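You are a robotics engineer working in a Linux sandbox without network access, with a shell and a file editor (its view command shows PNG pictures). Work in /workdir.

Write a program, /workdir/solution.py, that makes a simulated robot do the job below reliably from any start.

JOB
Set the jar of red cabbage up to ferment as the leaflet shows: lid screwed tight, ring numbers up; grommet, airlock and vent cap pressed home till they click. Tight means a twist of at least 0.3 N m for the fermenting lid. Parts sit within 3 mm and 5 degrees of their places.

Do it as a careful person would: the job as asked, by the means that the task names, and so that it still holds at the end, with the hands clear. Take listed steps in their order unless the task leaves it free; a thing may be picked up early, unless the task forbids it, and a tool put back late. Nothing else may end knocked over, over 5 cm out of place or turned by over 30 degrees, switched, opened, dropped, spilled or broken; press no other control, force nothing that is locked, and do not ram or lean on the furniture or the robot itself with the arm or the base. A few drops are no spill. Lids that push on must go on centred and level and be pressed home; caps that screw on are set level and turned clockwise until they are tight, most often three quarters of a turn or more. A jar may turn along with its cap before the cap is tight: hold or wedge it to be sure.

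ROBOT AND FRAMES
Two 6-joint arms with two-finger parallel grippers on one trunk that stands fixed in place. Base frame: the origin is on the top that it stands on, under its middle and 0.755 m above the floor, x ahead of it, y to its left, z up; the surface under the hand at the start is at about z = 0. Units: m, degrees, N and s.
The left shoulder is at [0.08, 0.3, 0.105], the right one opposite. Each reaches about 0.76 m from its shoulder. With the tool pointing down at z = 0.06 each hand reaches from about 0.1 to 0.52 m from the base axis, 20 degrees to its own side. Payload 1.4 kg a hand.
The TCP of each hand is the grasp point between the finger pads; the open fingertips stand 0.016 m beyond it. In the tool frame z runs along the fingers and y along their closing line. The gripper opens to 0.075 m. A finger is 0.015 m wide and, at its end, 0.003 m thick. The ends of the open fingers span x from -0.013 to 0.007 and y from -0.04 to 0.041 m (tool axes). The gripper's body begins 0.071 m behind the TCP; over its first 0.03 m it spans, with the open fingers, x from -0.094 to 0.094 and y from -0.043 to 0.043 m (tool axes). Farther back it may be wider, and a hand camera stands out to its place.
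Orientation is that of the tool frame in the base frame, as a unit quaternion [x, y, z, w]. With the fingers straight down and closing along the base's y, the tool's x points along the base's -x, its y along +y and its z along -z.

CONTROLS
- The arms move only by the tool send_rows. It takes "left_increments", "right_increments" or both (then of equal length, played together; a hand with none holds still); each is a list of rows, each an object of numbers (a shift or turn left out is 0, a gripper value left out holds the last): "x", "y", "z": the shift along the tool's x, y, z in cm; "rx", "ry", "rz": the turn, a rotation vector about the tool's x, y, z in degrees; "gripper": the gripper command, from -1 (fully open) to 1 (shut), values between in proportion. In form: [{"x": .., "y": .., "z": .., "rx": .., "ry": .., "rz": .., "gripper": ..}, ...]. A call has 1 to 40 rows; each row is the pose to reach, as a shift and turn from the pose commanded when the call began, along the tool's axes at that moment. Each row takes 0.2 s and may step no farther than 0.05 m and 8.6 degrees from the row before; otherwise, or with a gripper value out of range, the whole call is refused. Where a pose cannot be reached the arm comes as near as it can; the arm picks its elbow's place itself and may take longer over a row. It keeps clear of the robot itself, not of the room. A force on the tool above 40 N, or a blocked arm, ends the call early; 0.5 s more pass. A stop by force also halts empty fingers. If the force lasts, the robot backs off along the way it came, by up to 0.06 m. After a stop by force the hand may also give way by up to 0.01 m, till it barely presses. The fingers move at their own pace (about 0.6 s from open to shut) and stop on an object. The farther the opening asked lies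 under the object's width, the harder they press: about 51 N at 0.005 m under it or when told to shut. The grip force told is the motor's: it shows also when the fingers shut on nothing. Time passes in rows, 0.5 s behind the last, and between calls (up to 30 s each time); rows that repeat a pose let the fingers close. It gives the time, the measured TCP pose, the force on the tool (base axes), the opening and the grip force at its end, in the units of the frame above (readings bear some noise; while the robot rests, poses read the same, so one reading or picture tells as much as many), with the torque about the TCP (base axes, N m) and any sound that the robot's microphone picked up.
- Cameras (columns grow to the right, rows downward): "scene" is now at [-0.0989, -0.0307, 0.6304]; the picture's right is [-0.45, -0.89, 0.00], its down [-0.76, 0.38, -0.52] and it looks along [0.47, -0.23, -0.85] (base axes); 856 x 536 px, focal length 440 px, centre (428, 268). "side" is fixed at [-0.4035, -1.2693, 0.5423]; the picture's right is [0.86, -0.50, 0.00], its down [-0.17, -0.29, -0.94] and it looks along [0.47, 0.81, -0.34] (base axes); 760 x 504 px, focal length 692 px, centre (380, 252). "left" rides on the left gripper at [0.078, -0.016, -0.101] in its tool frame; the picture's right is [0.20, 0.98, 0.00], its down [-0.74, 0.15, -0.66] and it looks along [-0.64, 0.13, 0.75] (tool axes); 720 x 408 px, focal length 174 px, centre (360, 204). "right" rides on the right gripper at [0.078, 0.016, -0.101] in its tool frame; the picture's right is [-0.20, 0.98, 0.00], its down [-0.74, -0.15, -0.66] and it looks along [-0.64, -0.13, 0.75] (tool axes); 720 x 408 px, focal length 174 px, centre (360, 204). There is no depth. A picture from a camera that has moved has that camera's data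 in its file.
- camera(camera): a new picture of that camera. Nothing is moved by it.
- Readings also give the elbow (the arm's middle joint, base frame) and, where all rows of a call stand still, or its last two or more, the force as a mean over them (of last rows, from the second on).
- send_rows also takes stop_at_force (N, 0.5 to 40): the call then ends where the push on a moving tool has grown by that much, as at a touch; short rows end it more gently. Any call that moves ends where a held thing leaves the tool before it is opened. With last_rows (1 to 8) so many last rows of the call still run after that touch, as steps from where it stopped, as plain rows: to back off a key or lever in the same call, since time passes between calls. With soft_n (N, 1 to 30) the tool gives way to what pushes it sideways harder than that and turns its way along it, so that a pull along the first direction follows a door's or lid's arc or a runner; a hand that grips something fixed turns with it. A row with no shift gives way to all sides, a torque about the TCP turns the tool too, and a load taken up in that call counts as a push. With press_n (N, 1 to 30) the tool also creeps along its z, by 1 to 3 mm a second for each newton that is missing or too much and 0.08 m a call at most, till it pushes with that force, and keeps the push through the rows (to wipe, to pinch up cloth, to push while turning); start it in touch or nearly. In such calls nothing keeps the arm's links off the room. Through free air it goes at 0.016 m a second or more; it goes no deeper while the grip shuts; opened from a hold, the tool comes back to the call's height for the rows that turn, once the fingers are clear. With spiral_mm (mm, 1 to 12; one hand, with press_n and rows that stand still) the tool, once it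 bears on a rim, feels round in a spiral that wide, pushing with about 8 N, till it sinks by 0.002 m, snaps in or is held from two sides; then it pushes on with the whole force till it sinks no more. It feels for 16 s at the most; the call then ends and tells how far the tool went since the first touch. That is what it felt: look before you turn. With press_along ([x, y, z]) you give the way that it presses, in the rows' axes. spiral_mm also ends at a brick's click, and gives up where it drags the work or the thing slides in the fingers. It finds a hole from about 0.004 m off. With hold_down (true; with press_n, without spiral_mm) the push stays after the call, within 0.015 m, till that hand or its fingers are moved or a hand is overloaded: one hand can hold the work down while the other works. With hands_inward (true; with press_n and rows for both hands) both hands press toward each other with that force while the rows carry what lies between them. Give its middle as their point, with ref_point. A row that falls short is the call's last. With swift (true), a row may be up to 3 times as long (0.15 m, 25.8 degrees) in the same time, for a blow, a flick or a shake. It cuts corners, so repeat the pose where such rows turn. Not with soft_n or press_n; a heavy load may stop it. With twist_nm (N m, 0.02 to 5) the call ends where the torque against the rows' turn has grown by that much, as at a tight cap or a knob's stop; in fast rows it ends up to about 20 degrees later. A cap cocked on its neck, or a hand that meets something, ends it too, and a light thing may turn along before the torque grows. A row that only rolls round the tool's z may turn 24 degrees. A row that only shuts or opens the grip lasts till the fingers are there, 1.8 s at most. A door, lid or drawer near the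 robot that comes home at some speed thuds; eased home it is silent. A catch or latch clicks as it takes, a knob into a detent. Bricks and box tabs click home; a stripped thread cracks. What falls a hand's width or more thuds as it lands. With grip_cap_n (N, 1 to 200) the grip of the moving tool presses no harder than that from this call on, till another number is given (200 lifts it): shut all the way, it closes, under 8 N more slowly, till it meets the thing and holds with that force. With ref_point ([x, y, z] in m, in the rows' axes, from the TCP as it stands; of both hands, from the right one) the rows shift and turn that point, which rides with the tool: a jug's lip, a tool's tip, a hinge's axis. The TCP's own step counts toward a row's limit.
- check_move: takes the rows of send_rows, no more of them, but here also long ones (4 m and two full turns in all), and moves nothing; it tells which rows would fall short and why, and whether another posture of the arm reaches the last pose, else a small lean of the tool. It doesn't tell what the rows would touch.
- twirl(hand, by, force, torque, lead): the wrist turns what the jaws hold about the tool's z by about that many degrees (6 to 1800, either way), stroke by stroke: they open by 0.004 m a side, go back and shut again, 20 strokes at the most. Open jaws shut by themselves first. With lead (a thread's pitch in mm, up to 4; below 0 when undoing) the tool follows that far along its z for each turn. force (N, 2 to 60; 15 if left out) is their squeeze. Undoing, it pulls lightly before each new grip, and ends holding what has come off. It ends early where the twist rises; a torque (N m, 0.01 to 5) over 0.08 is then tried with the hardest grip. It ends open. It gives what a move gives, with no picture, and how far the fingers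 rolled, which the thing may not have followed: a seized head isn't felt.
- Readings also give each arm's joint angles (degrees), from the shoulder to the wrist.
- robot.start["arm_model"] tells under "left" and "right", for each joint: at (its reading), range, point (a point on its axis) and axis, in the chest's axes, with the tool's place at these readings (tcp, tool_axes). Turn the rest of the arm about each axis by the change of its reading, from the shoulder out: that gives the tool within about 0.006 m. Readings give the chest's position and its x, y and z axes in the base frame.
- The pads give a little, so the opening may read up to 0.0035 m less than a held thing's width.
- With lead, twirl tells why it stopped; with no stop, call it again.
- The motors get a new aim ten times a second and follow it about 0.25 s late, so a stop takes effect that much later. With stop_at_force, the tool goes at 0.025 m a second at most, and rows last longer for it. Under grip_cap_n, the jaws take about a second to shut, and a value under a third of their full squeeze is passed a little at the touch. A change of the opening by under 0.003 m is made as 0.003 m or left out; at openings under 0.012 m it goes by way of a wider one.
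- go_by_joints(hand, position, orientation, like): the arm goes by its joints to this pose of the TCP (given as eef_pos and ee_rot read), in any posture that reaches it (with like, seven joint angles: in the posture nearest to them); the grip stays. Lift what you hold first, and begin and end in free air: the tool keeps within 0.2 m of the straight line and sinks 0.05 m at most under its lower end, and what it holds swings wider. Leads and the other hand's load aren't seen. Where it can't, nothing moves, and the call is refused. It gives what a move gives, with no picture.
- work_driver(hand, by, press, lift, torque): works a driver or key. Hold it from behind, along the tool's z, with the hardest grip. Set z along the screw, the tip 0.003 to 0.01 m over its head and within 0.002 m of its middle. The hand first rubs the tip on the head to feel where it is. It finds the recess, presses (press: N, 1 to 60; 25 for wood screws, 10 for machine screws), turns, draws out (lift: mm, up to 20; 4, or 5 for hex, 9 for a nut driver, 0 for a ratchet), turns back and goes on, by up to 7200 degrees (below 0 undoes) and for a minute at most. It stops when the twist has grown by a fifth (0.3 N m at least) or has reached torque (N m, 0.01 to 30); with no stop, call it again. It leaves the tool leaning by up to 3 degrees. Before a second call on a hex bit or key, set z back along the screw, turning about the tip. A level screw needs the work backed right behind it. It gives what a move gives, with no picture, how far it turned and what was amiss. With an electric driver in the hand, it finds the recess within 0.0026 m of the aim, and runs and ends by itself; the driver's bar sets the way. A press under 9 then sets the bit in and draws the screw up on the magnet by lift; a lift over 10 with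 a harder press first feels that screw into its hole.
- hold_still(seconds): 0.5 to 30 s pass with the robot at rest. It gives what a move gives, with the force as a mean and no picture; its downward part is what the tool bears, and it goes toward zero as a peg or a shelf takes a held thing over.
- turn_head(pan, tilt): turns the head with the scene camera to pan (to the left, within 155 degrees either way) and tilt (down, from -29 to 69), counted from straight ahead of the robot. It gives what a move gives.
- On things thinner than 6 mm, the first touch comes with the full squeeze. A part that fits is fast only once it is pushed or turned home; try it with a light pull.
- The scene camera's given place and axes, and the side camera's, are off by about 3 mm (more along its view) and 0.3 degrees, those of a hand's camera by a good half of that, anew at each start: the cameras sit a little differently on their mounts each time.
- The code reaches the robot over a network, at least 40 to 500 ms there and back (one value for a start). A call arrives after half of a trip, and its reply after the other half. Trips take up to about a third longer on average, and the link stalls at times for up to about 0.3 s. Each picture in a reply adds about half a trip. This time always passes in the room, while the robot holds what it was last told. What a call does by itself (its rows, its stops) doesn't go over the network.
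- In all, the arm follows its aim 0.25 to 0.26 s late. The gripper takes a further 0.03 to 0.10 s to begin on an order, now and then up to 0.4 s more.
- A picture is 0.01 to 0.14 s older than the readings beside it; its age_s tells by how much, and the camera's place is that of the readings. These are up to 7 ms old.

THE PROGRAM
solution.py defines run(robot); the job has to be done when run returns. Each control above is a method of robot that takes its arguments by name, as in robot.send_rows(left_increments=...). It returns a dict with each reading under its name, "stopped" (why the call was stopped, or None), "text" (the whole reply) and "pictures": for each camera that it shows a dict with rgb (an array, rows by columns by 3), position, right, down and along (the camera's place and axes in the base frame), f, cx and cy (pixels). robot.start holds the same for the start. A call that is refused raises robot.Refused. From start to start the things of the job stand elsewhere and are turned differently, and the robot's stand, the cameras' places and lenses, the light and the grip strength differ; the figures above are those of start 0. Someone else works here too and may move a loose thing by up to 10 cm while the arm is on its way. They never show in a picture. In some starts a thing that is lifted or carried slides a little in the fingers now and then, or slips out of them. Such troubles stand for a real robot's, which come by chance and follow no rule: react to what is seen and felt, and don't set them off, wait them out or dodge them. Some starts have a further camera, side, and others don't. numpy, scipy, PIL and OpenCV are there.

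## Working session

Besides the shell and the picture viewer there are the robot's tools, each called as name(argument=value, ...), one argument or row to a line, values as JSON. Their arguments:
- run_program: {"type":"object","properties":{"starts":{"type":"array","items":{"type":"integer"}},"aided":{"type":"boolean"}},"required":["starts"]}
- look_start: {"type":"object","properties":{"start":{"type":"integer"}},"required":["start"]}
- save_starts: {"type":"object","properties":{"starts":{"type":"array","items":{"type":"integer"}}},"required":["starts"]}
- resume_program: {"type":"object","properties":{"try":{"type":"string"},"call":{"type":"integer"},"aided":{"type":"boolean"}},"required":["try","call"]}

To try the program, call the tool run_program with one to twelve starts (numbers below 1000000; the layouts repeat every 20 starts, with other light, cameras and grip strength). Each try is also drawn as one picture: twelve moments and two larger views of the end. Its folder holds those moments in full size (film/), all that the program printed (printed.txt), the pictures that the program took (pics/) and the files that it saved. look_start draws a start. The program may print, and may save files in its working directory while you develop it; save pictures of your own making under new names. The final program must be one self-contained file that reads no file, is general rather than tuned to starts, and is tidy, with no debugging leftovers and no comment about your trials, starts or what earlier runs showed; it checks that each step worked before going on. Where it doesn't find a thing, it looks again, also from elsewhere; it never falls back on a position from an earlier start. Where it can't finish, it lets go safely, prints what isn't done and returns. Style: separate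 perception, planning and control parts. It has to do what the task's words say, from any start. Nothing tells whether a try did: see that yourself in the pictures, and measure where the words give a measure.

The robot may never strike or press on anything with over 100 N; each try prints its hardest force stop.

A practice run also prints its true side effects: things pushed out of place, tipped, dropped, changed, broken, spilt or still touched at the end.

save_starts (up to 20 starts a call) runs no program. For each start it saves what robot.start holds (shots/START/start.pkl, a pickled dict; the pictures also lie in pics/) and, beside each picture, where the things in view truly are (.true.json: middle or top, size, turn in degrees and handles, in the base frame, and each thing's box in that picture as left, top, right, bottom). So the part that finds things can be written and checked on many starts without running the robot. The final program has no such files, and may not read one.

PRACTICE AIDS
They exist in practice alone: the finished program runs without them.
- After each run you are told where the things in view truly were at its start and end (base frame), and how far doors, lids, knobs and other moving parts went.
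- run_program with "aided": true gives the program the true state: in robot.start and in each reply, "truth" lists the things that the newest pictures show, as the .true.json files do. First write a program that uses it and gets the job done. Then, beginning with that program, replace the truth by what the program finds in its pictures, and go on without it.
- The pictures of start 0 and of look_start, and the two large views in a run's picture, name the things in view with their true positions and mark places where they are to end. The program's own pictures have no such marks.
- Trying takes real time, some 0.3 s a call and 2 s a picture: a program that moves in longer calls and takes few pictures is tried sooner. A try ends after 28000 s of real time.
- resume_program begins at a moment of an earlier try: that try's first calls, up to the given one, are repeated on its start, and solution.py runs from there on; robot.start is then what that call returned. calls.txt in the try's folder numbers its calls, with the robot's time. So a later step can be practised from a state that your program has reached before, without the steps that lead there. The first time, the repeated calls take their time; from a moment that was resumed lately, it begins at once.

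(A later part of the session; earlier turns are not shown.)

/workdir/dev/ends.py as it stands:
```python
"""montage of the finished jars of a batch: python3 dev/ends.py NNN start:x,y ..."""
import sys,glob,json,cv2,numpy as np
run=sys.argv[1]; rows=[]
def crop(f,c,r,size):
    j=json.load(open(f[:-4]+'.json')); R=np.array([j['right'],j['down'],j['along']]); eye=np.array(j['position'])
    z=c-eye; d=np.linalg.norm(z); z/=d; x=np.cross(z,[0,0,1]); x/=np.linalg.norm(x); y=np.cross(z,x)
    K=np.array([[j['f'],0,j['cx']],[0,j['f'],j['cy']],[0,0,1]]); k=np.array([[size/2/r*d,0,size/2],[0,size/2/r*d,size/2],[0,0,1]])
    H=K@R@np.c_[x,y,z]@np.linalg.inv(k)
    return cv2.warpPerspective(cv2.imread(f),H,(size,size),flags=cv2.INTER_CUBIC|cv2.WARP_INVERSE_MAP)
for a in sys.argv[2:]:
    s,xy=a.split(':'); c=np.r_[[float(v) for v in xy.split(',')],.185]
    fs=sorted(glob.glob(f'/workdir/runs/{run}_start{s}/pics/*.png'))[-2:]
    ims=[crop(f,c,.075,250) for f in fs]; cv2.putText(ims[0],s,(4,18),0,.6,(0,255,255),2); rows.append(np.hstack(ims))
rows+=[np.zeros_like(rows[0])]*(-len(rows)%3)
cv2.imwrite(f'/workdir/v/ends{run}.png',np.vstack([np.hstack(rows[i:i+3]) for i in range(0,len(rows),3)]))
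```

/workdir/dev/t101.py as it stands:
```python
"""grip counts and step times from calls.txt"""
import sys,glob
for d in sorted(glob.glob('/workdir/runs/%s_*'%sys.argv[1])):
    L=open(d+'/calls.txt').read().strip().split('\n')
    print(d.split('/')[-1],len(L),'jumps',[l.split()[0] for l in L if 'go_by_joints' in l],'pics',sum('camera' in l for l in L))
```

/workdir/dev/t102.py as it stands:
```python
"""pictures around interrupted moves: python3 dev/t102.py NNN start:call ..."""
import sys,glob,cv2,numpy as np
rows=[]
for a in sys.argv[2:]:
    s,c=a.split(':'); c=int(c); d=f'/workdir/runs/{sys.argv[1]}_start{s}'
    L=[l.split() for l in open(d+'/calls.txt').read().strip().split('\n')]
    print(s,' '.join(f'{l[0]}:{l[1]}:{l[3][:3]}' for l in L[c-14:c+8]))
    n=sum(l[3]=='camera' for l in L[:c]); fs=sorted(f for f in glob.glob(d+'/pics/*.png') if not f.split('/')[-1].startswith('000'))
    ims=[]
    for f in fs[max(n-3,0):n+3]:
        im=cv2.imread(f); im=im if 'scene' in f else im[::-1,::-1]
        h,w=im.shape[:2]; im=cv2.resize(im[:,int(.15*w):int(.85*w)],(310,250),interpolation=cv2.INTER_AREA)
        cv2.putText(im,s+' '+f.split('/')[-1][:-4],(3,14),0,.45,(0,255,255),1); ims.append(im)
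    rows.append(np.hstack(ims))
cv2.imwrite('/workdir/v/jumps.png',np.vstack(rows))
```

View /workdir/v/jumps.png

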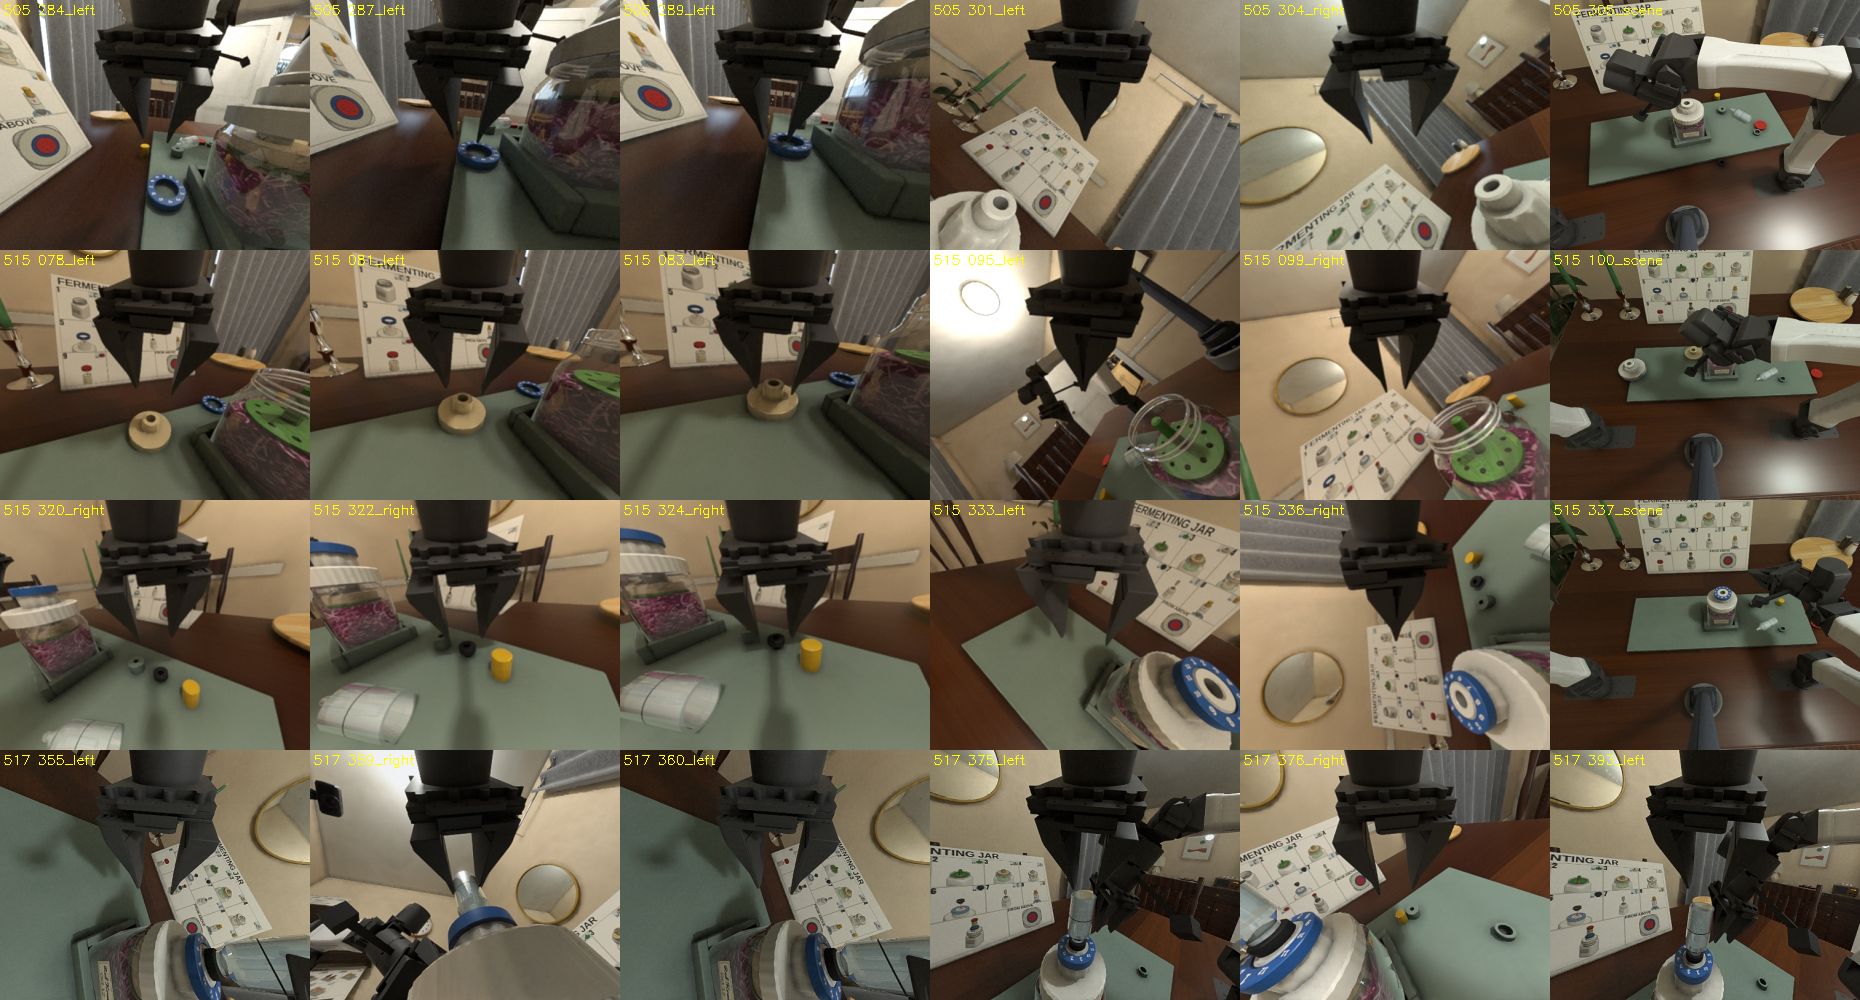

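```bash
cd /workdir; cmp solution.py dev/final_053.py
```

```text
(no output)
```

run_program(
  starts=[502,506,509,510,512,514,516,518,524,538,520,529],
)

```text
start 502: the program ran to its end; ended at 671 s after 433 calls; force stops 0; side effects: none; picture: runs/054_start502/film.png
truly, at the start (base frame, m): press plate middle [0.443, 0.018, 0.028], turned -7.0 degrees; stoneware weight middle [0.402, 0.161, 0.028], turned -66.0 degrees; day counter ring middle [0.382, -0.223, 0.017], turned 83.0 degrees; airlock float middle [0.181, -0.026, 0.026], turned -6.0 degrees; fermenting lid middle [0.221, 0.323, 0.037], turned -179.0 degrees; grommet middle [0.256, -0.263, 0.021], turned 170.0 degrees; airlock middle [0.285, -0.187, 0.028], turned -110.0 degrees; vent cap middle [0.26, -0.058, 0.018], turned -128.0 degrees; serving turntable middle [0.614, -0.414, 0.022], turned to -0.0 degrees (shut 0.0, open 360.0); jar of red cabbage middle [0.3, 0.03, 0.075], turned -90.0 degrees; candlestick middle [0.667, 0.4, 0.07], turned -90.0 degrees; fermenting board middle [0.3, 0.03, 0.019], turned -90.0 degrees; dinner candle middle [0.667, 0.402, 0.238], turned 94.0 degrees; salt shaker middle [0.605, -0.523, 0.06], turned -82.0 degrees; leaflet middle [0.665, 0.1, 0.133], turned -90.0 degrees; pepper shaker middle [0.656, -0.515, 0.06], turned -82.0 degrees
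truly, at the end (base frame, m): press plate middle [0.301, 0.031, 0.113], turned 6.0 degrees; stoneware weight middle [0.302, 0.031, 0.111], turned -95.0 degrees; day counter ring middle [0.301, 0.03, 0.164], turned 126.0 degrees; airlock float middle [0.301, 0.031, 0.212], turned 15.0 degrees; fermenting lid middle [0.301, 0.031, 0.146], turned 51.0 degrees; grommet middle [0.301, 0.031, 0.171], turned 163.0 degrees; airlock middle [0.301, 0.031, 0.203], turned -174.0 degrees; vent cap middle [0.301, 0.031, 0.239], turned -148.0 degrees; salt shaker middle [0.605, -0.523, 0.06], turned -82.0 degrees; serving turntable middle [0.614, -0.414, 0.022], turned to -0.0 degrees (shut 0.0, open 360.0); jar of red cabbage middle [0.301, 0.031, 0.075], turned -92.0 degrees; dinner candle middle [0.667, 0.402, 0.238], turned 94.0 degrees; fermenting board middle [0.3, 0.03, 0.019], turned -90.0 degrees; pepper shaker middle [0.656, -0.515, 0.06], turned -82.0 degrees; candlestick middle [0.667, 0.4, 0.07], turned -90.0 degrees
truly, parts that move: serving turntable turns from 0 (shut) to 360 (open) degrees: -0 at the start, -0 to -0 on the way, -0 at the end

start 506: the program ran to its end; ended at 745 s after 442 calls; force stops 0; side effects: none; picture: runs/054_start506/film.png
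truly, at the start (base frame, m): press plate middle [0.133, 0.166, 0.033], turned 6.0 degrees; stoneware weight middle [0.39, 0.106, 0.023], turned 62.0 degrees; day counter ring middle [0.159, -0.265, 0.017], turned -23.0 degrees; airlock float middle [0.225, -0.231, 0.026], turned 130.0 degrees; fermenting lid middle [0.263, 0.305, 0.034], turned 54.0 degrees; grommet middle [0.384, -0.107, 0.011], turned 106.0 degrees; airlock middle [0.253, -0.124, 0.028], turned 120.0 degrees; vent cap middle [0.323, -0.283, 0.018], turned -134.0 degrees; candlestick middle [0.617, 0.379, 0.07], turned -106.0 degrees; jar of red cabbage middle [0.25, -0.02, 0.075], turned -90.0 degrees; leaflet middle [0.615, 0.05, 0.133], turned -90.0 degrees; fermenting board middle [0.25, -0.02, 0.019], turned -90.0 degrees; candlestick middle [0.629, 0.519, 0.07], turned -103.0 degrees; dinner candle middle [0.629, 0.52, 0.238], turned 81.0 degrees; serving turntable middle [0.585, -0.609, 0.022], turned to -0.0 degrees (shut 0.0, open 360.0)
truly, at the end (base frame, m): press plate middle [0.25, -0.02, 0.113], turned -29.0 degrees; stoneware weight middle [0.25, -0.02, 0.111], turned 12.0 degrees; day counter ring middle [0.25, -0.02, 0.165], turned -106.0 degrees; airlock float middle [0.251, -0.019, 0.212], turned 127.0 degrees; fermenting lid middle [0.25, -0.02, 0.146], turned 175.0 degrees; grommet middle [0.25, -0.02, 0.171], turned 107.0 degrees; airlock middle [0.25, -0.02, 0.203], turned -116.0 degrees; vent cap middle [0.25, -0.02, 0.239], turned -91.0 degrees; dinner candle middle [0.617, 0.38, 0.238], turned 78.0 degrees; dinner candle middle [0.629, 0.52, 0.238], turned 81.0 degrees; candlestick middle [0.617, 0.379, 0.07], turned -106.0 degrees; jar of red cabbage middle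 [0.25, -0.02, 0.075], turned -92.0 degrees; candlestick middle [0.629, 0.519, 0.07], turned -103.0 degrees; serving turntable middle [0.585, -0.609, 0.022], turned to -0.0 degrees (shut 0.0, open 360.0); fermenting board middle [0.25, -0.02, 0.019], turned -90.0 degrees
truly, parts that move: serving turntable turns from 0 (shut) to 360 (open) degrees: -0 at the start, -0 to -0 on the way, -0 at the end

start 509: the program ran to its end; ended at 740 s after 440 calls; force stops 0; side effects: none; picture: runs/054_start509/film.png
truly, at the start (base frame, m): press plate middle [0.203, 0.06, 0.033], turned 171.0 degrees; stoneware weight middle [0.445, 0.172, 0.022], turned 83.0 degrees; day counter ring middle [0.246, -0.184, 0.017], turned -170.0 degrees; airlock float middle [0.23, -0.282, 0.026], turned -123.0 degrees; fermenting lid middle [0.281, 0.192, 0.037], turned 143.0 degrees; grommet middle [0.211, -0.076, 0.021], turned -19.0 degrees; airlock middle [0.096, -0.05, 0.016], turned 134.0 degrees; vent cap middle [0.389, -0.085, 0.018], turned -31.0 degrees; candlestick middle [0.63, 0.388, 0.07], turned -96.0 degrees; dinner candle middle [0.63, 0.389, 0.238], turned 88.0 degrees; jar of red cabbage middle [0.3, -0.02, 0.075], turned -90.0 degrees; fermenting board middle [0.3, -0.02, 0.019], turned -90.0 degrees; leaflet middle [0.665, 0.05, 0.133], turned -90.0 degrees; serving turntable middle [0.625, -0.556, 0.022], turned to -0.0 degrees (shut 0.0, open 360.0); candlestick middle [0.682, 0.529, 0.07], turned -88.0 degrees; dinner candle middle [0.682, 0.531, 0.238], turned 96.0 degrees
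truly, at the end (base frame, m): press plate middle [0.3, -0.021, 0.113], turned 153.0 degrees; stoneware weight middle [0.3, -0.021, 0.111], turned 20.0 degrees; day counter ring middle [0.301, -0.019, 0.164], turned 175.0 degrees; airlock float middle [0.301, -0.021, 0.212], turned -103.0 degrees; fermenting lid middle [0.3, -0.02, 0.146], turned -11.0 degrees; grommet middle [0.3, -0.02, 0.171], turned -11.0 degrees; airlock middle [0.3, -0.02, 0.203], turned -115.0 degrees; vent cap middle [0.3, -0.02, 0.239], turned -82.0 degrees; dinner candle middle [0.63, 0.389, 0.238], turned 88.0 degrees; candlestick middle [0.63, 0.388, 0.07], turned -96.0 degrees; jar of red cabbage middle [0.3, -0.02, 0.075], turned -95.0 degrees; serving turntable middle [0.625, -0.556, 0.022], turned to -0.0 degrees (shut 0.0, open 360.0); fermenting board middle [0.3, -0.02, 0.019], turned -90.0 degrees; dinner candle middle [0.682, 0.531, 0.238], turned 96.0 degrees
truly, parts that move: serving turntable turns from 0 (shut) to 360 (open) degrees: -0 at the start, -0 to -0 on the way, -0 at the end

start 510: the program ran to its end; ended at 964 s after 502 calls; force stops 0; side effects: none; picture: runs/054_start510/film.png
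truly, at the start (base frame, m): press plate middle [0.215, 0.167, 0.033], turned 46.0 degrees; stoneware weight middle [0.428, 0.217, 0.026], turned -177.0 degrees; day counter ring middle [0.414, -0.074, 0.017], turned 103.0 degrees; airlock float middle [0.358, -0.249, 0.026], turned 73.0 degrees; fermenting lid middle [0.257, 0.359, 0.033], turned 33.0 degrees; grommet middle [0.367, -0.193, 0.021], turned 6.0 degrees; airlock middle [0.203, 0.011, 0.028], turned -158.0 degrees; vent cap middle [0.258, -0.227, 0.018], turned 131.0 degrees; jar of red cabbage middle [0.3, 0.03, 0.075], turned -90.0 degrees; fermenting board middle [0.3, 0.03, 0.019], turned -90.0 degrees; serving turntable middle [0.642, -0.452, 0.022], turned to -0.0 degrees (shut 0.0, open 360.0); leaflet middle [0.665, 0.1, 0.133], turned -90.0 degrees; candlestick middle [0.674, 0.447, 0.07], turned -92.0 degrees; dinner candle middle [0.673, 0.449, 0.238], turned 93.0 degrees; salt shaker middle [0.635, -0.562, 0.06], turned -80.0 degrees; pepper shaker middle [0.686, -0.553, 0.06], turned -80.0 degrees
truly, at the end (base frame, m): press plate middle [0.301, 0.03, 0.113], turned -8.0 degrees; stoneware weight middle [0.3, 0.029, 0.111], turned 130.0 degrees; day counter ring middle [0.3, 0.03, 0.164], turned 133.0 degrees; airlock float middle [0.3, 0.03, 0.212], turned 108.0 degrees; fermenting lid middle [0.3, 0.03, 0.146], turned 153.0 degrees; grommet middle [0.3, 0.03, 0.171], turned 52.0 degrees; airlock middle [0.3, 0.03, 0.203], turned 153.0 degrees; vent cap middle [0.3, 0.03, 0.239], turned 142.0 degrees; jar of red cabbage middle [0.3, 0.03, 0.075], turned -94.0 degrees; fermenting board middle [0.3, 0.03, 0.019], turned -90.0 degrees; dinner candle middle [0.673, 0.449, 0.238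], turned 93.0 degrees; serving turntable middle [0.642, -0.452, 0.022], turned to -0.0 degrees (shut 0.0, open 360.0); salt shaker middle [0.635, -0.562, 0.06], turned -80.0 degrees
truly, parts that move: serving turntable turns from 0 (shut) to 360 (open) degrees: -0 at the start, -0 to -0 on the way, -0 at the end

start 512: the program ran to its end; ended at 801 s after 489 calls; force stops 0; side effects: none; picture: runs/054_start512/film.png
truly, at the start (base frame, m): press plate middle [0.197, 0.197, 0.033], turned 156.0 degrees; stoneware weight middle [0.418, 0.204, 0.028], turned 61.0 degrees; day counter ring middle [0.213, -0.152, 0.017], turned -95.0 degrees; airlock float middle [0.155, -0.031, 0.01], turned -73.0 degrees; fermenting lid middle [0.253, 0.336, 0.037], turned 95.0 degrees; grommet middle [0.164, 0.077, 0.009], turned 10.0 degrees; airlock middle [0.394, -0.089, 0.028], turned -17.0 degrees; vent cap middle [0.37, -0.172, 0.018], turned 103.0 degrees; jar of red cabbage middle [0.3, 0.13, 0.075], turned -90.0 degrees; fermenting board middle [0.3, 0.13, 0.019], turned -90.0 degrees; serving turntable middle [0.632, -0.371, 0.022], turned to -0.0 degrees (shut 0.0, open 360.0); salt shaker middle [0.593, -0.474, 0.06], turned -98.0 degrees; leaflet middle [0.665, 0.2, 0.133], turned -90.0 degrees; pepper shaker middle [0.644, -0.48, 0.06], turned -98.0 degrees; candlestick middle [0.648, 0.489, 0.07], turned -83.0 degrees; dinner candle middle [0.648, 0.49, 0.238], turned 102.0 degrees
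truly, at the end (base frame, m): press plate middle [0.299, 0.13, 0.113], turned 164.0 degrees; stoneware weight middle [0.3, 0.13, 0.111], turned 64.0 degrees; day counter ring middle [0.3, 0.13, 0.164], turned -53.0 degrees; airlock float middle [0.301, 0.131, 0.212], turned 121.0 degrees; fermenting lid middle [0.3, 0.13, 0.146], turned -111.0 degrees; grommet middle [0.3, 0.13, 0.171], turned 1.0 degrees; airlock middle [0.3, 0.13, 0.203], turned -84.0 degrees; vent cap middle [0.3, 0.13, 0.239], turned 132.0 degrees; jar of red cabbage middle [0.3, 0.13, 0.075], turned -92.0 degrees; fermenting board middle [0.3, 0.13, 0.019], turned -90.0 degrees; salt shaker middle [0.593, -0.474, 0.06], turned -98.0 degrees; dinner candle middle [0.648, 0.49, 0.238], turned 102.0 degrees; serving turntable middle [0.632, -0.371, 0.022], turned to -0.0 degrees (shut 0.0, open 360.0); pepper shaker middle [0.644, -0.48, 0.06], turned -98.0 degrees; candlestick middle [0.648, 0.489, 0.07], turned -83.0 degrees
truly, parts that move: serving turntable turns from 0 (shut) to 360 (open) degrees: -0 at the start, -0 to -0 on the way, -0 at the end

start 514: the program ran to its end; ended at 813 s after 458 calls; force stops 0; side effects: none; picture: runs/054_start514/film.png
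truly, at the start (base frame, m): press plate middle [0.245, 0.265, 0.033], turned -90.0 degrees; stoneware weight middle [0.351, 0.36, 0.028], turned 96.0 degrees; day counter ring middle [0.403, 0.112, 0.017], turned 91.0 degrees; airlock float middle [0.307, -0.026, 0.026], turned -169.0 degrees; fermenting lid middle [0.212, 0.367, 0.037], turned 11.0 degrees; grommet middle [0.325, -0.075, 0.021], turned -123.0 degrees; airlock middle [0.262, -0.151, 0.028], turned -4.0 degrees; vent cap middle [0.182, -0.094, 0.018], turned 52.0 degrees; jar of red cabbage middle [0.3, 0.13, 0.075], turned -90.0 degrees; fermenting board middle [0.3, 0.13, 0.019], turned -90.0 degrees; leaflet middle [0.665, 0.2, 0.133], turned -90.0 degrees; serving turntable middle [0.668, -0.46, 0.022], turned to -0.0 degrees (shut 0.0, open 360.0); candlestick middle [0.677, 0.504, 0.07], turned -86.0 degrees; dinner candle middle [0.677, 0.506, 0.238], turned 98.0 degrees; salt shaker middle [0.649, -0.568, 0.06], turned -87.0 degrees; pepper shaker middle [0.7, -0.565, 0.06], turned -87.0 degrees
truly, at the end (base frame, m): press plate middle [0.3, 0.13, 0.113], turned -69.0 degrees; stoneware weight middle [0.301, 0.13, 0.111], turned 39.0 degrees; day counter ring middle [0.3, 0.13, 0.164], turned 76.0 degrees; airlock float middle [0.301, 0.13, 0.212], turned -180.0 degrees; fermenting lid middle [0.3, 0.13, 0.146], turned -126.0 degrees; grommet middle [0.3, 0.13, 0.171], turned -107.0 degrees; airlock middle [0.3, 0.13, 0.203], turned 179.0 degrees; vent cap middle [0.3, 0.13, 0.24], turned 132.0 degrees; jar of red cabbage middle [0.3, 0.13, 0.075], turned -95.0 degrees; fermenting board middle [0.3, 0.13, 0.019], turned -90.0 degrees; dinner candle middle [0.677, 0.506, 0.238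], turned 98.0 degrees
truly, parts that move: serving turntable turns from 0 (shut) to 360 (open) degrees: -0 at the start, -0 to -0 on the way, -0 at the end

start 516: the program ran to its end; ended at 795 s after 466 calls; force stops 0; side effects: none; picture: runs/054_start516/film.png
truly, at the start (base frame, m): press plate middle [0.285, -0.083, 0.033], turned 24.0 degrees; stoneware weight middle [0.4, 0.153, 0.028], turned -164.0 degrees; day counter ring middle [0.411, -0.143, 0.017], turned -176.0 degrees; airlock float middle [0.161, -0.218, 0.01], turned -55.0 degrees; fermenting lid middle [0.28, 0.314, 0.037], turned -140.0 degrees; grommet middle [0.44, -0.012, 0.009], turned -77.0 degrees; airlock middle [0.376, -0.264, 0.028], turned -48.0 degrees; vent cap middle [0.303, -0.18, 0.018], turned 179.0 degrees; serving turntable middle [0.568, -0.433, 0.022], turned to -0.0 degrees (shut 0.0, open 360.0); jar of red cabbage middle [0.3, 0.03, 0.075], turned -90.0 degrees; salt shaker middle [0.558, -0.542, 0.06], turned -82.0 degrees; fermenting board middle [0.3, 0.03, 0.019], turned -90.0 degrees; candlestick middle [0.65, 0.455, 0.07], turned -105.0 degrees; dinner candle middle [0.65, 0.457, 0.238], turned 79.0 degrees; pepper shaker middle [0.609, -0.535, 0.06], turned -82.0 degrees; leaflet middle [0.665, 0.1, 0.133], turned -90.0 degrees
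truly, at the end (base frame, m): press plate middle [0.3, 0.031, 0.113], turned 10.0 degrees; stoneware weight middle [0.3, 0.03, 0.111], turned 173.0 degrees; day counter ring middle [0.3, 0.03, 0.164], turned -137.0 degrees; airlock float middle [0.3, 0.031, 0.212], turned 115.0 degrees; fermenting lid middle [0.3, 0.03, 0.146], turned 44.0 degrees; grommet middle [0.3, 0.03, 0.171], turned -55.0 degrees; airlock middle [0.3, 0.03, 0.203], turned -109.0 degrees; vent cap middle [0.3, 0.03, 0.239], turned -148.0 degrees; serving turntable middle [0.568, -0.433, 0.022], turned to -0.0 degrees (shut 0.0, open 360.0); salt shaker middle [0.558, -0.542, 0.06], turned -82.0 degrees; dinner candle middle [0.65, 0.457, 0.238], turned 79.0 degrees; pepper shaker middle [0.609, -0.535, 0.06], turned -82.0 degrees; jar of red cabbage middle [0.3, 0.03, 0.075], turned -93.0 degrees; fermenting board middle [0.3, 0.03, 0.019], turned -90.0 degrees; dinner candle middle [0.638, 0.586, 0.238], turned 91.0 degrees; candlestick middle [0.65, 0.455, 0.07], turned -105.0 degrees
truly, parts that move: serving turntable turns from 0 (shut) to 360 (open) degrees: -0 at the start, -0 to -0 on the way, -0 at the end

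start 518: the program ran to its end; ended at 988 s after 499 calls; force stops 0; side effects: none; picture: runs/054_start518/film.png
truly, at the start (base frame, m): press plate middle [0.31, -0.122, 0.033], turned -71.0 degrees; stoneware weight middle [0.413, 0.109, 0.028], turned -107.0 degrees; day counter ring middle [0.21, -0.064, 0.017], turned 6.0 degrees; airlock float middle [0.208, 0.027, 0.026], turned -161.0 degrees; fermenting lid middle [0.234, 0.324, 0.037], turned 35.0 degrees; grommet middle [0.196, -0.165, 0.021], turned -115.0 degrees; airlock middle [0.409, -0.263, 0.028], turned -79.0 degrees; vent cap middle [0.424, -0.161, 0.016], turned -171.0 degrees; candlestick middle [0.641, 0.401, 0.07], turned -62.0 degrees; dinner candle middle [0.64, 0.402, 0.238], turned 123.0 degrees; jar of red cabbage middle [0.3, 0.03, 0.075], turned -90.0 degrees; fermenting board middle [0.3, 0.03, 0.019], turned -90.0 degrees; leaflet middle [0.665, 0.1, 0.133], turned -90.0 degrees; serving turntable middle [0.67, -0.513, 0.022], turned to -0.0 degrees (shut 0.0, open 360.0); salt shaker middle [0.646, -0.621, 0.06], turned -89.0 degrees; candlestick middle [0.689, 0.573, 0.07], turned -85.0 degrees
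truly, at the end (base frame, m): press plate middle [0.3, 0.03, 0.113], turned -50.0 degrees; stoneware weight middle [0.3, 0.029, 0.111], turned -132.0 degrees; day counter ring middle [0.3, 0.031, 0.165], turned 11.0 degrees; airlock float middle [0.301, 0.029, 0.212], turned -145.0 degrees; fermenting lid middle [0.3, 0.03, 0.146], turned -95.0 degrees; grommet middle [0.3, 0.03, 0.171], turned -113.0 degrees; airlock middle [0.3, 0.03, 0.203], turned -145.0 degrees; vent cap middle [0.3, 0.03, 0.239], turned -132.0 degrees; dinner candle middle [0.64, 0.402, 0.238], turned 123.0 degrees; jar of red cabbage middle [0.3, 0.03, 0.075], turned -92.0 degrees; candlestick middle [0.641, 0.401, 0.07], turned -62.0 degrees; fermenting board middle [0.3, 0.03, 0.019], turned -90.0 degrees
truly, parts that move: serving turntable turns from 0 (shut) to 360 (open) degrees: -0 at the start, -0 to -0 on the way, -0 at the end

start 524: the program ran to its end; ended at 818 s after 460 calls; force stops 0; side effects: none; picture: runs/054_start524/film.png
truly, at the start (base frame, m): press plate middle [0.249, 0.131, 0.033], turned -105.0 degrees; stoneware weight middle [0.449, 0.099, 0.022], turned 23.0 degrees; day counter ring middle [0.309, -0.301, 0.012], turned 92.0 degrees; airlock float middle [0.401, -0.055, 0.026], turned 75.0 degrees; fermenting lid middle [0.256, 0.261, 0.037], turned -11.0 degrees; grommet middle [0.209, -0.225, 0.021], turned 174.0 degrees; airlock middle [0.415, 0.006, 0.028], turned 134.0 degrees; vent cap middle [0.354, -0.194, 0.018], turned 120.0 degrees; salt shaker middle [0.566, -0.511, 0.06], turned -123.0 degrees; jar of red cabbage middle [0.3, 0.03, 0.075], turned -90.0 degrees; serving turntable middle [0.645, -0.435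, 0.022], turned to -0.0 degrees (shut 0.0, open 360.0); fermenting board middle [0.3, 0.03, 0.019], turned -90.0 degrees; candlestick middle [0.677, 0.407, 0.07], turned -111.0 degrees; dinner candle middle [0.677, 0.408, 0.238], turned 74.0 degrees; leaflet middle [0.665, 0.1, 0.133], turned -90.0 degrees; pepper shaker middle [0.609, -0.539, 0.06], turned -123.0 degrees
truly, at the end (base frame, m): press plate middle [0.3, 0.03, 0.113], turned -107.0 degrees; stoneware weight middle [0.3, 0.03, 0.111], turned -13.0 degrees; day counter ring middle [0.301, 0.03, 0.164], turned -126.0 degrees; airlock float middle [0.301, 0.031, 0.212], turned 86.0 degrees; fermenting lid middle [0.3, 0.03, 0.146], turned 138.0 degrees; grommet middle [0.3, 0.03, 0.171], turned -158.0 degrees; airlock middle [0.3, 0.03, 0.203], turned 121.0 degrees; vent cap middle [0.3, 0.03, 0.239], turned 147.0 degrees; salt shaker middle [0.566, -0.511, 0.06], turned -123.0 degrees; pepper shaker middle [0.609, -0.539, 0.06], turned -123.0 degrees; jar of red cabbage middle [0.3, 0.03, 0.075], turned -93.0 degrees; dinner candle middle [0.677, 0.408, 0.238], turned 74.0 degrees; fermenting board middle [0.3, 0.03, 0.019], turned -90.0 degrees; serving turntable middle [0.645, -0.435, 0.022], turned to -0.0 degrees (shut 0.0, open 360.0)
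truly, parts that move: serving turntable turns from 0 (shut) to 360 (open) degrees: -0 at the start, -0 to -0 on the way, -0 at the end

start 538: the program ran to its end; ended at 777 s after 508 calls; force stops 0; side effects: none; picture: runs/054_start538/film.png
truly, at the start (base frame, m): press plate middle [0.31, -0.122, 0.033], turned -71.0 degrees; stoneware weight middle [0.413, 0.109, 0.028], turned -107.0 degrees; day counter ring middle [0.21, -0.064, 0.017], turned 6.0 degrees; airlock float middle [0.208, 0.027, 0.026], turned -161.0 degrees; fermenting lid middle [0.234, 0.324, 0.037], turned 35.0 degrees; grommet middle [0.196, -0.165, 0.021], turned -115.0 degrees; airlock middle [0.409, -0.263, 0.028], turned -79.0 degrees; vent cap middle [0.424, -0.161, 0.016], turned -171.0 degrees; candlestick middle [0.641, 0.401, 0.07], turned -62.0 degrees; dinner candle middle [0.64, 0.402, 0.238], turned 123.0 degrees; jar of red cabbage middle [0.3, 0.03, 0.075], turned -90.0 degrees; fermenting board middle [0.3, 0.03, 0.019], turned -90.0 degrees; leaflet middle [0.665, 0.1, 0.133], turned -90.0 degrees; serving turntable middle [0.67, -0.513, 0.022], turned to -0.0 degrees (shut 0.0, open 360.0); salt shaker middle [0.646, -0.621, 0.06], turned -89.0 degrees; candlestick middle [0.689, 0.573, 0.07], turned -85.0 degrees
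truly, at the end (base frame, m): press plate middle [0.3, 0.03, 0.113], turned -54.0 degrees; stoneware weight middle [0.3, 0.029, 0.111], turned -132.0 degrees; day counter ring middle [0.3, 0.03, 0.164], turned 14.0 degrees; airlock float middle [0.301, 0.03, 0.212], turned -148.0 degrees; fermenting lid middle [0.3, 0.03, 0.146], turned -103.0 degrees; grommet middle [0.3, 0.03, 0.171], turned -117.0 degrees; airlock middle [0.3, 0.03, 0.203], turned -147.0 degrees; vent cap middle [0.3, 0.03, 0.239], turned -132.0 degrees; dinner candle middle [0.64, 0.402, 0.238], turned 123.0 degrees; jar of red cabbage middle [0.3, 0.03, 0.075], turned -94.0 degrees; candlestick middle [0.641, 0.401, 0.07], turned -62.0 degrees; fermenting board middle [0.3, 0.03, 0.019], turned -90.0 degrees
truly, parts that move: serving turntable turns from 0 (shut) to 360 (open) degrees: -0 at the start, -0 to -0 on the way, -0 at the end

start 520: the program ran to its end; ended at 1088 s after 524 calls; force stops 0; side effects: none; picture: runs/054_start520/film.png
truly, at the start (base frame, m): press plate middle [0.163, 0.039, 0.029], turned 141.0 degrees; stoneware weight middle [0.359, -0.071, 0.028], turned 69.0 degrees; day counter ring middle [0.288, -0.486, 0.015], turned 140.0 degrees; airlock float middle [0.201, -0.357, 0.026], turned -103.0 degrees; fermenting lid middle [0.305, 0.135, 0.037], turned -39.0 degrees; grommet middle [0.221, -0.143, 0.021], turned 6.0 degrees; airlock middle [0.246, -0.627, 0.016], turned -76.0 degrees; vent cap middle [0.426, -0.2, 0.015], turned -26.0 degrees; jar of red cabbage middle [0.3, -0.17, 0.075], turned -90.0 degrees; fermenting board middle [0.3, -0.17, 0.019], turned -90.0 degrees; candlestick middle [0.648, 0.203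, 0.07], turned -88.0 degrees; dinner candle middle [0.647, 0.204, 0.238], turned 97.0 degrees; candlestick middle [0.685, 0.363, 0.07], turned -95.0 degrees; dinner candle middle [0.684, 0.365, 0.238], turned 89.0 degrees; leaflet middle [0.665, -0.1, 0.133], turned -90.0 degrees; serving turntable middle [0.58, -0.618, 0.022], turned to -0.0 degrees (shut 0.0, open 360.0)
truly, at the end (base frame, m): press plate middle [0.3, -0.171, 0.113], turned 1.0 degrees; stoneware weight middle [0.301, -0.17, 0.111], turned 93.0 degrees; day counter ring middle [0.3, -0.17, 0.164], turned -122.0 degrees; airlock float middle [0.299, -0.171, 0.212], turned 9.0 degrees; fermenting lid middle [0.3, -0.17, 0.146], turned 167.0 degrees; grommet middle [0.3, -0.17, 0.171], turned -36.0 degrees; airlock middle [0.3, -0.17, 0.203], turned -8.0 degrees; vent cap middle [0.3, -0.17, 0.239], turned -24.0 degrees; jar of red cabbage middle [0.3, -0.17, 0.075], turned -95.0 degrees; fermenting board middle [0.3, -0.17, 0.019], turned -90.0 degrees; serving turntable middle [0.58, -0.618, 0.022], turned to -0.0 degrees (shut 0.0, open 360.0); dinner candle middle [0.684, 0.365, 0.238], turned 89.0 degrees; dinner candle middle [0.647, 0.204, 0.238], turned 97.0 degrees
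truly, parts that move: serving turntable turns from 0 (shut) to 360 (open) degrees: -0 at the start, -0 to -0 on the way, -0 at the end

start 529: the program ran to its end; ended at 819 s after 433 calls; force stops 0; side effects: none; picture: runs/054_start529/film.png
truly, at the start (base frame, m): press plate middle [0.203, 0.06, 0.033], turned 171.0 degrees; stoneware weight middle [0.445, 0.172, 0.022], turned 83.0 degrees; day counter ring middle [0.246, -0.184, 0.017], turned -170.0 degrees; airlock float middle [0.23, -0.282, 0.026], turned -123.0 degrees; fermenting lid middle [0.281, 0.192, 0.037], turned 143.0 degrees; grommet middle [0.211, -0.076, 0.021], turned -19.0 degrees; airlock middle [0.096, -0.05, 0.016], turned 134.0 degrees; vent cap middle [0.389, -0.085, 0.018], turned -31.0 degrees; candlestick middle [0.63, 0.388, 0.07], turned -96.0 degrees; dinner candle middle [0.63, 0.389, 0.238], turned 88.0 degrees; jar of red cabbage middle [0.3, -0.02, 0.075], turned -90.0 degrees; fermenting board middle [0.3, -0.02, 0.019], turned -90.0 degrees; leaflet middle [0.665, 0.05, 0.133], turned -90.0 degrees; serving turntable middle [0.625, -0.556, 0.022], turned to -0.0 degrees (shut 0.0, open 360.0); candlestick middle [0.682, 0.529, 0.07], turned -88.0 degrees; dinner candle middle [0.682, 0.531, 0.238], turned 96.0 degrees
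truly, at the end (base frame, m): press plate middle [0.301, -0.021, 0.113], turned 150.0 degrees; stoneware weight middle [0.301, -0.02, 0.111], turned 24.0 degrees; day counter ring middle [0.301, -0.021, 0.165], turned 177.0 degrees; airlock float middle [0.301, -0.02, 0.212], turned -104.0 degrees; fermenting lid middle [0.3, -0.02, 0.146], turned -7.0 degrees; grommet middle [0.3, -0.02, 0.171], turned -13.0 degrees; airlock middle [0.3, -0.02, 0.203], turned -20.0 degrees; vent cap middle [0.3, -0.02, 0.239], turned -84.0 degrees; dinner candle middle [0.63, 0.389, 0.238], turned 88.0 degrees; candlestick middle [0.63, 0.388, 0.07], turned -96.0 degrees; jar of red cabbage middle [0.3, -0.02, 0.075], turned -94.0 degrees; serving turntable middle [0.625, -0.556, 0.022], turned to -0.0 degrees (shut 0.0, open 360.0); fermenting board middle [0.3, -0.02, 0.019], turned -90.0 degrees; dinner candle middle [0.682, 0.531, 0.238], turned 96.0 degrees
truly, parts that move: serving turntable turns from 0 (shut) to 360 (open) degrees: -0 at the start, -0 to -0 on the way, -0 at the end
```

```bash
cd /workdir; export OMP_NUM_THREADS=1 OPENBLAS_NUM_THREADS=1; wc -c runs/054_*/printed.txt | tail -1; python3 dev/t101.py 054; python3 dev/ends.py 054 502:0.3,0.03 506:0.25,-0.02 509:0.3,-0.02 510:0.3,0.03 512:0.3,0.13 514:0.3,0.13 516:0.3,0.03 518:0.3,0.03 524:0.3,0.03 538:0.3,0.03 520:0.3,-0.17 529:0.3,-0.02; grep -h "FINAL vent" runs/0{39,40,42,50}_*/log.txt | sed -E 's/.* ([0-9]+)\.\].*/\1/' | sort | uniq -c
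```

```text
0 total
054_start502 433 jumps ['1', '2'] pics 131
054_start506 442 jumps ['1', '2'] pics 138
054_start509 440 jumps ['1', '2'] pics 131
054_start510 502 jumps ['1', '2'] pics 150
054_start512 489 jumps ['1', '2'] pics 149
054_start514 458 jumps ['1', '2'] pics 144
054_start516 466 jumps ['1', '2'] pics 138
054_start518 499 jumps ['1', '2'] pics 161
054_start520 524 jumps ['1', '2', '253'] pics 172
054_start524 460 jumps ['1', '2'] pics 144
054_start529 433 jumps ['1', '2'] pics 131
054_start538 508 jumps ['1', '2'] pics 158
      1 15
     36 239
      7 240
```

View /workdir/v/ends054.png

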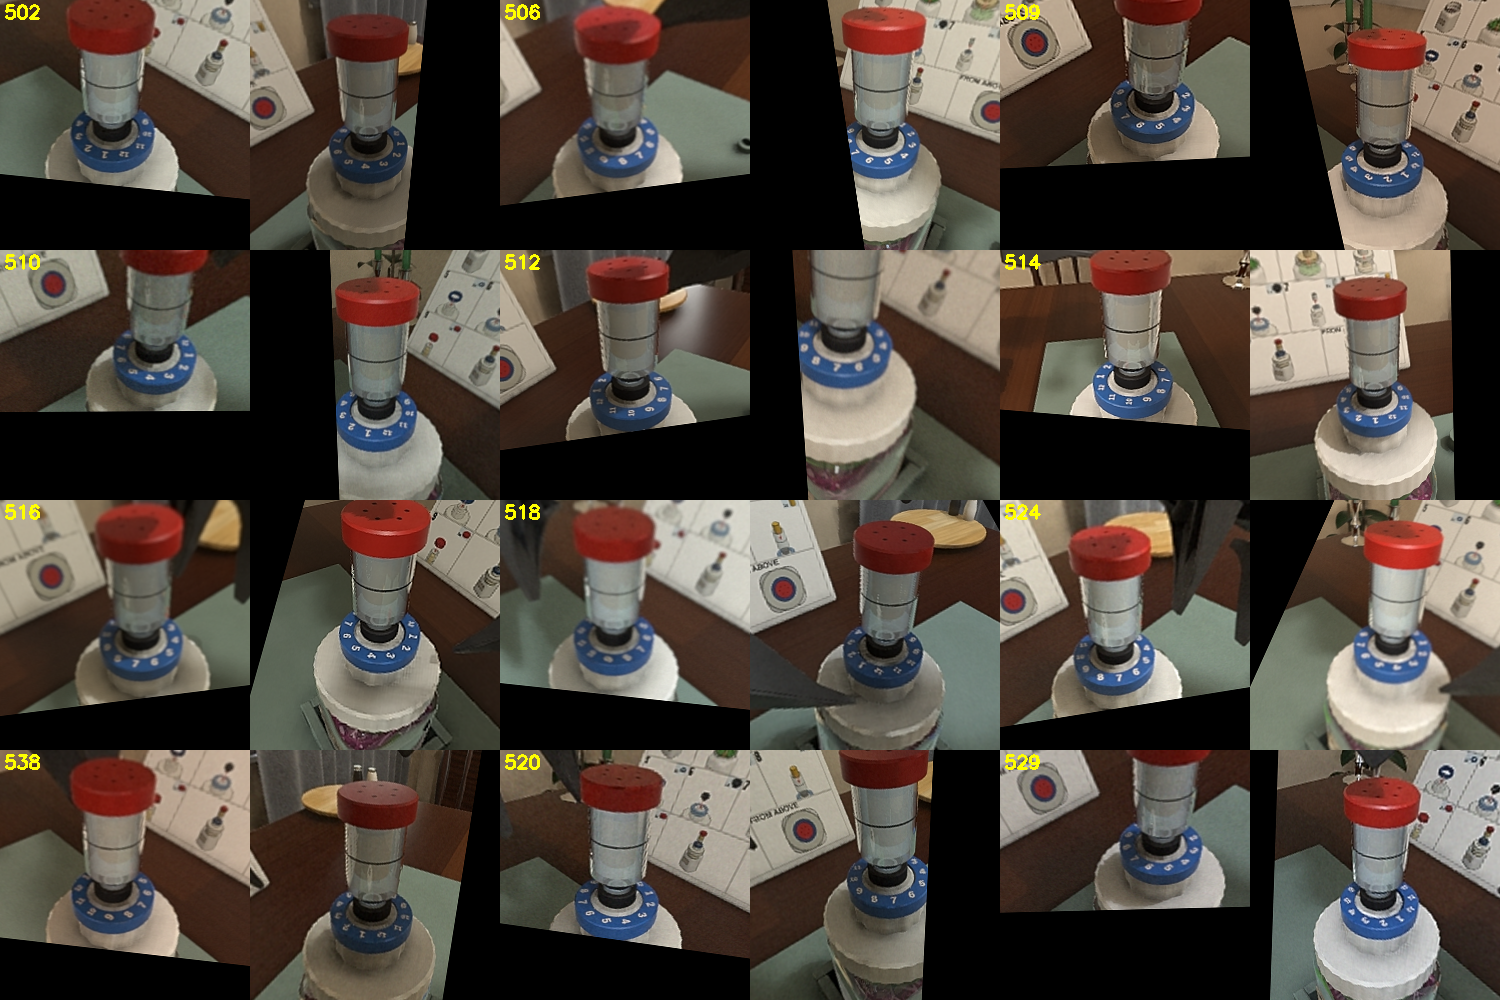

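```bash
cd /workdir; export OMP_NUM_THREADS=1 OPENBLAS_NUM_THREADS=1; python3 dev/t102.py 054 520:253; cmp solution.py dev/final_053.py && cmp solution.py runs/054_start520/solution.py && echo same; grep -nE "truth|open\(|pickle|np\.load|imread|imwrite|time\.sleep|DEV" solution.py; grep -nE "runs?/|start [0-9]|trial" solution.py; grep -h "turned" runs/050_*/log.txt | awk '$8>0.5{print $6, $8}' | sort -k2 -n | sed -n '1p;$p'
```

```text
520 240:434.8:cam 241:441.6:sen 242:443.2:sen 243:447.5:sen 244:447.8:cam 245:452.0:sen 246:452.3:cam 247:455.4:sen 248:455.6:cam 249:458.1:sen 250:461.1:sen 251:464.0:sen 252:465.4:sen 253:466.4:go_ 254:472.4:sen 255:477.6:sen 256:477.9:cam 257:482.9:sen 258:488.1:sen 259:488.4:cam 260:488.9:cam 261:498.5:sen
same
0.66 0.53
0.91 0.79
```

View /workdir/v/jumps.png

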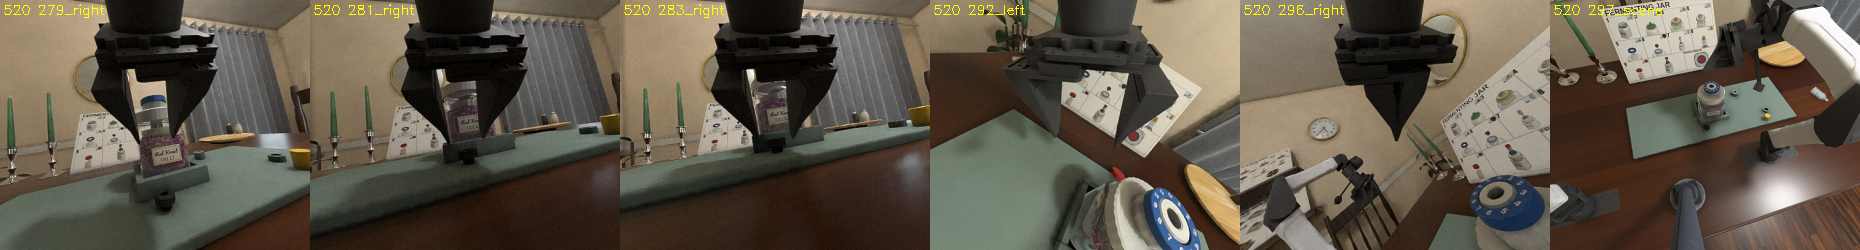

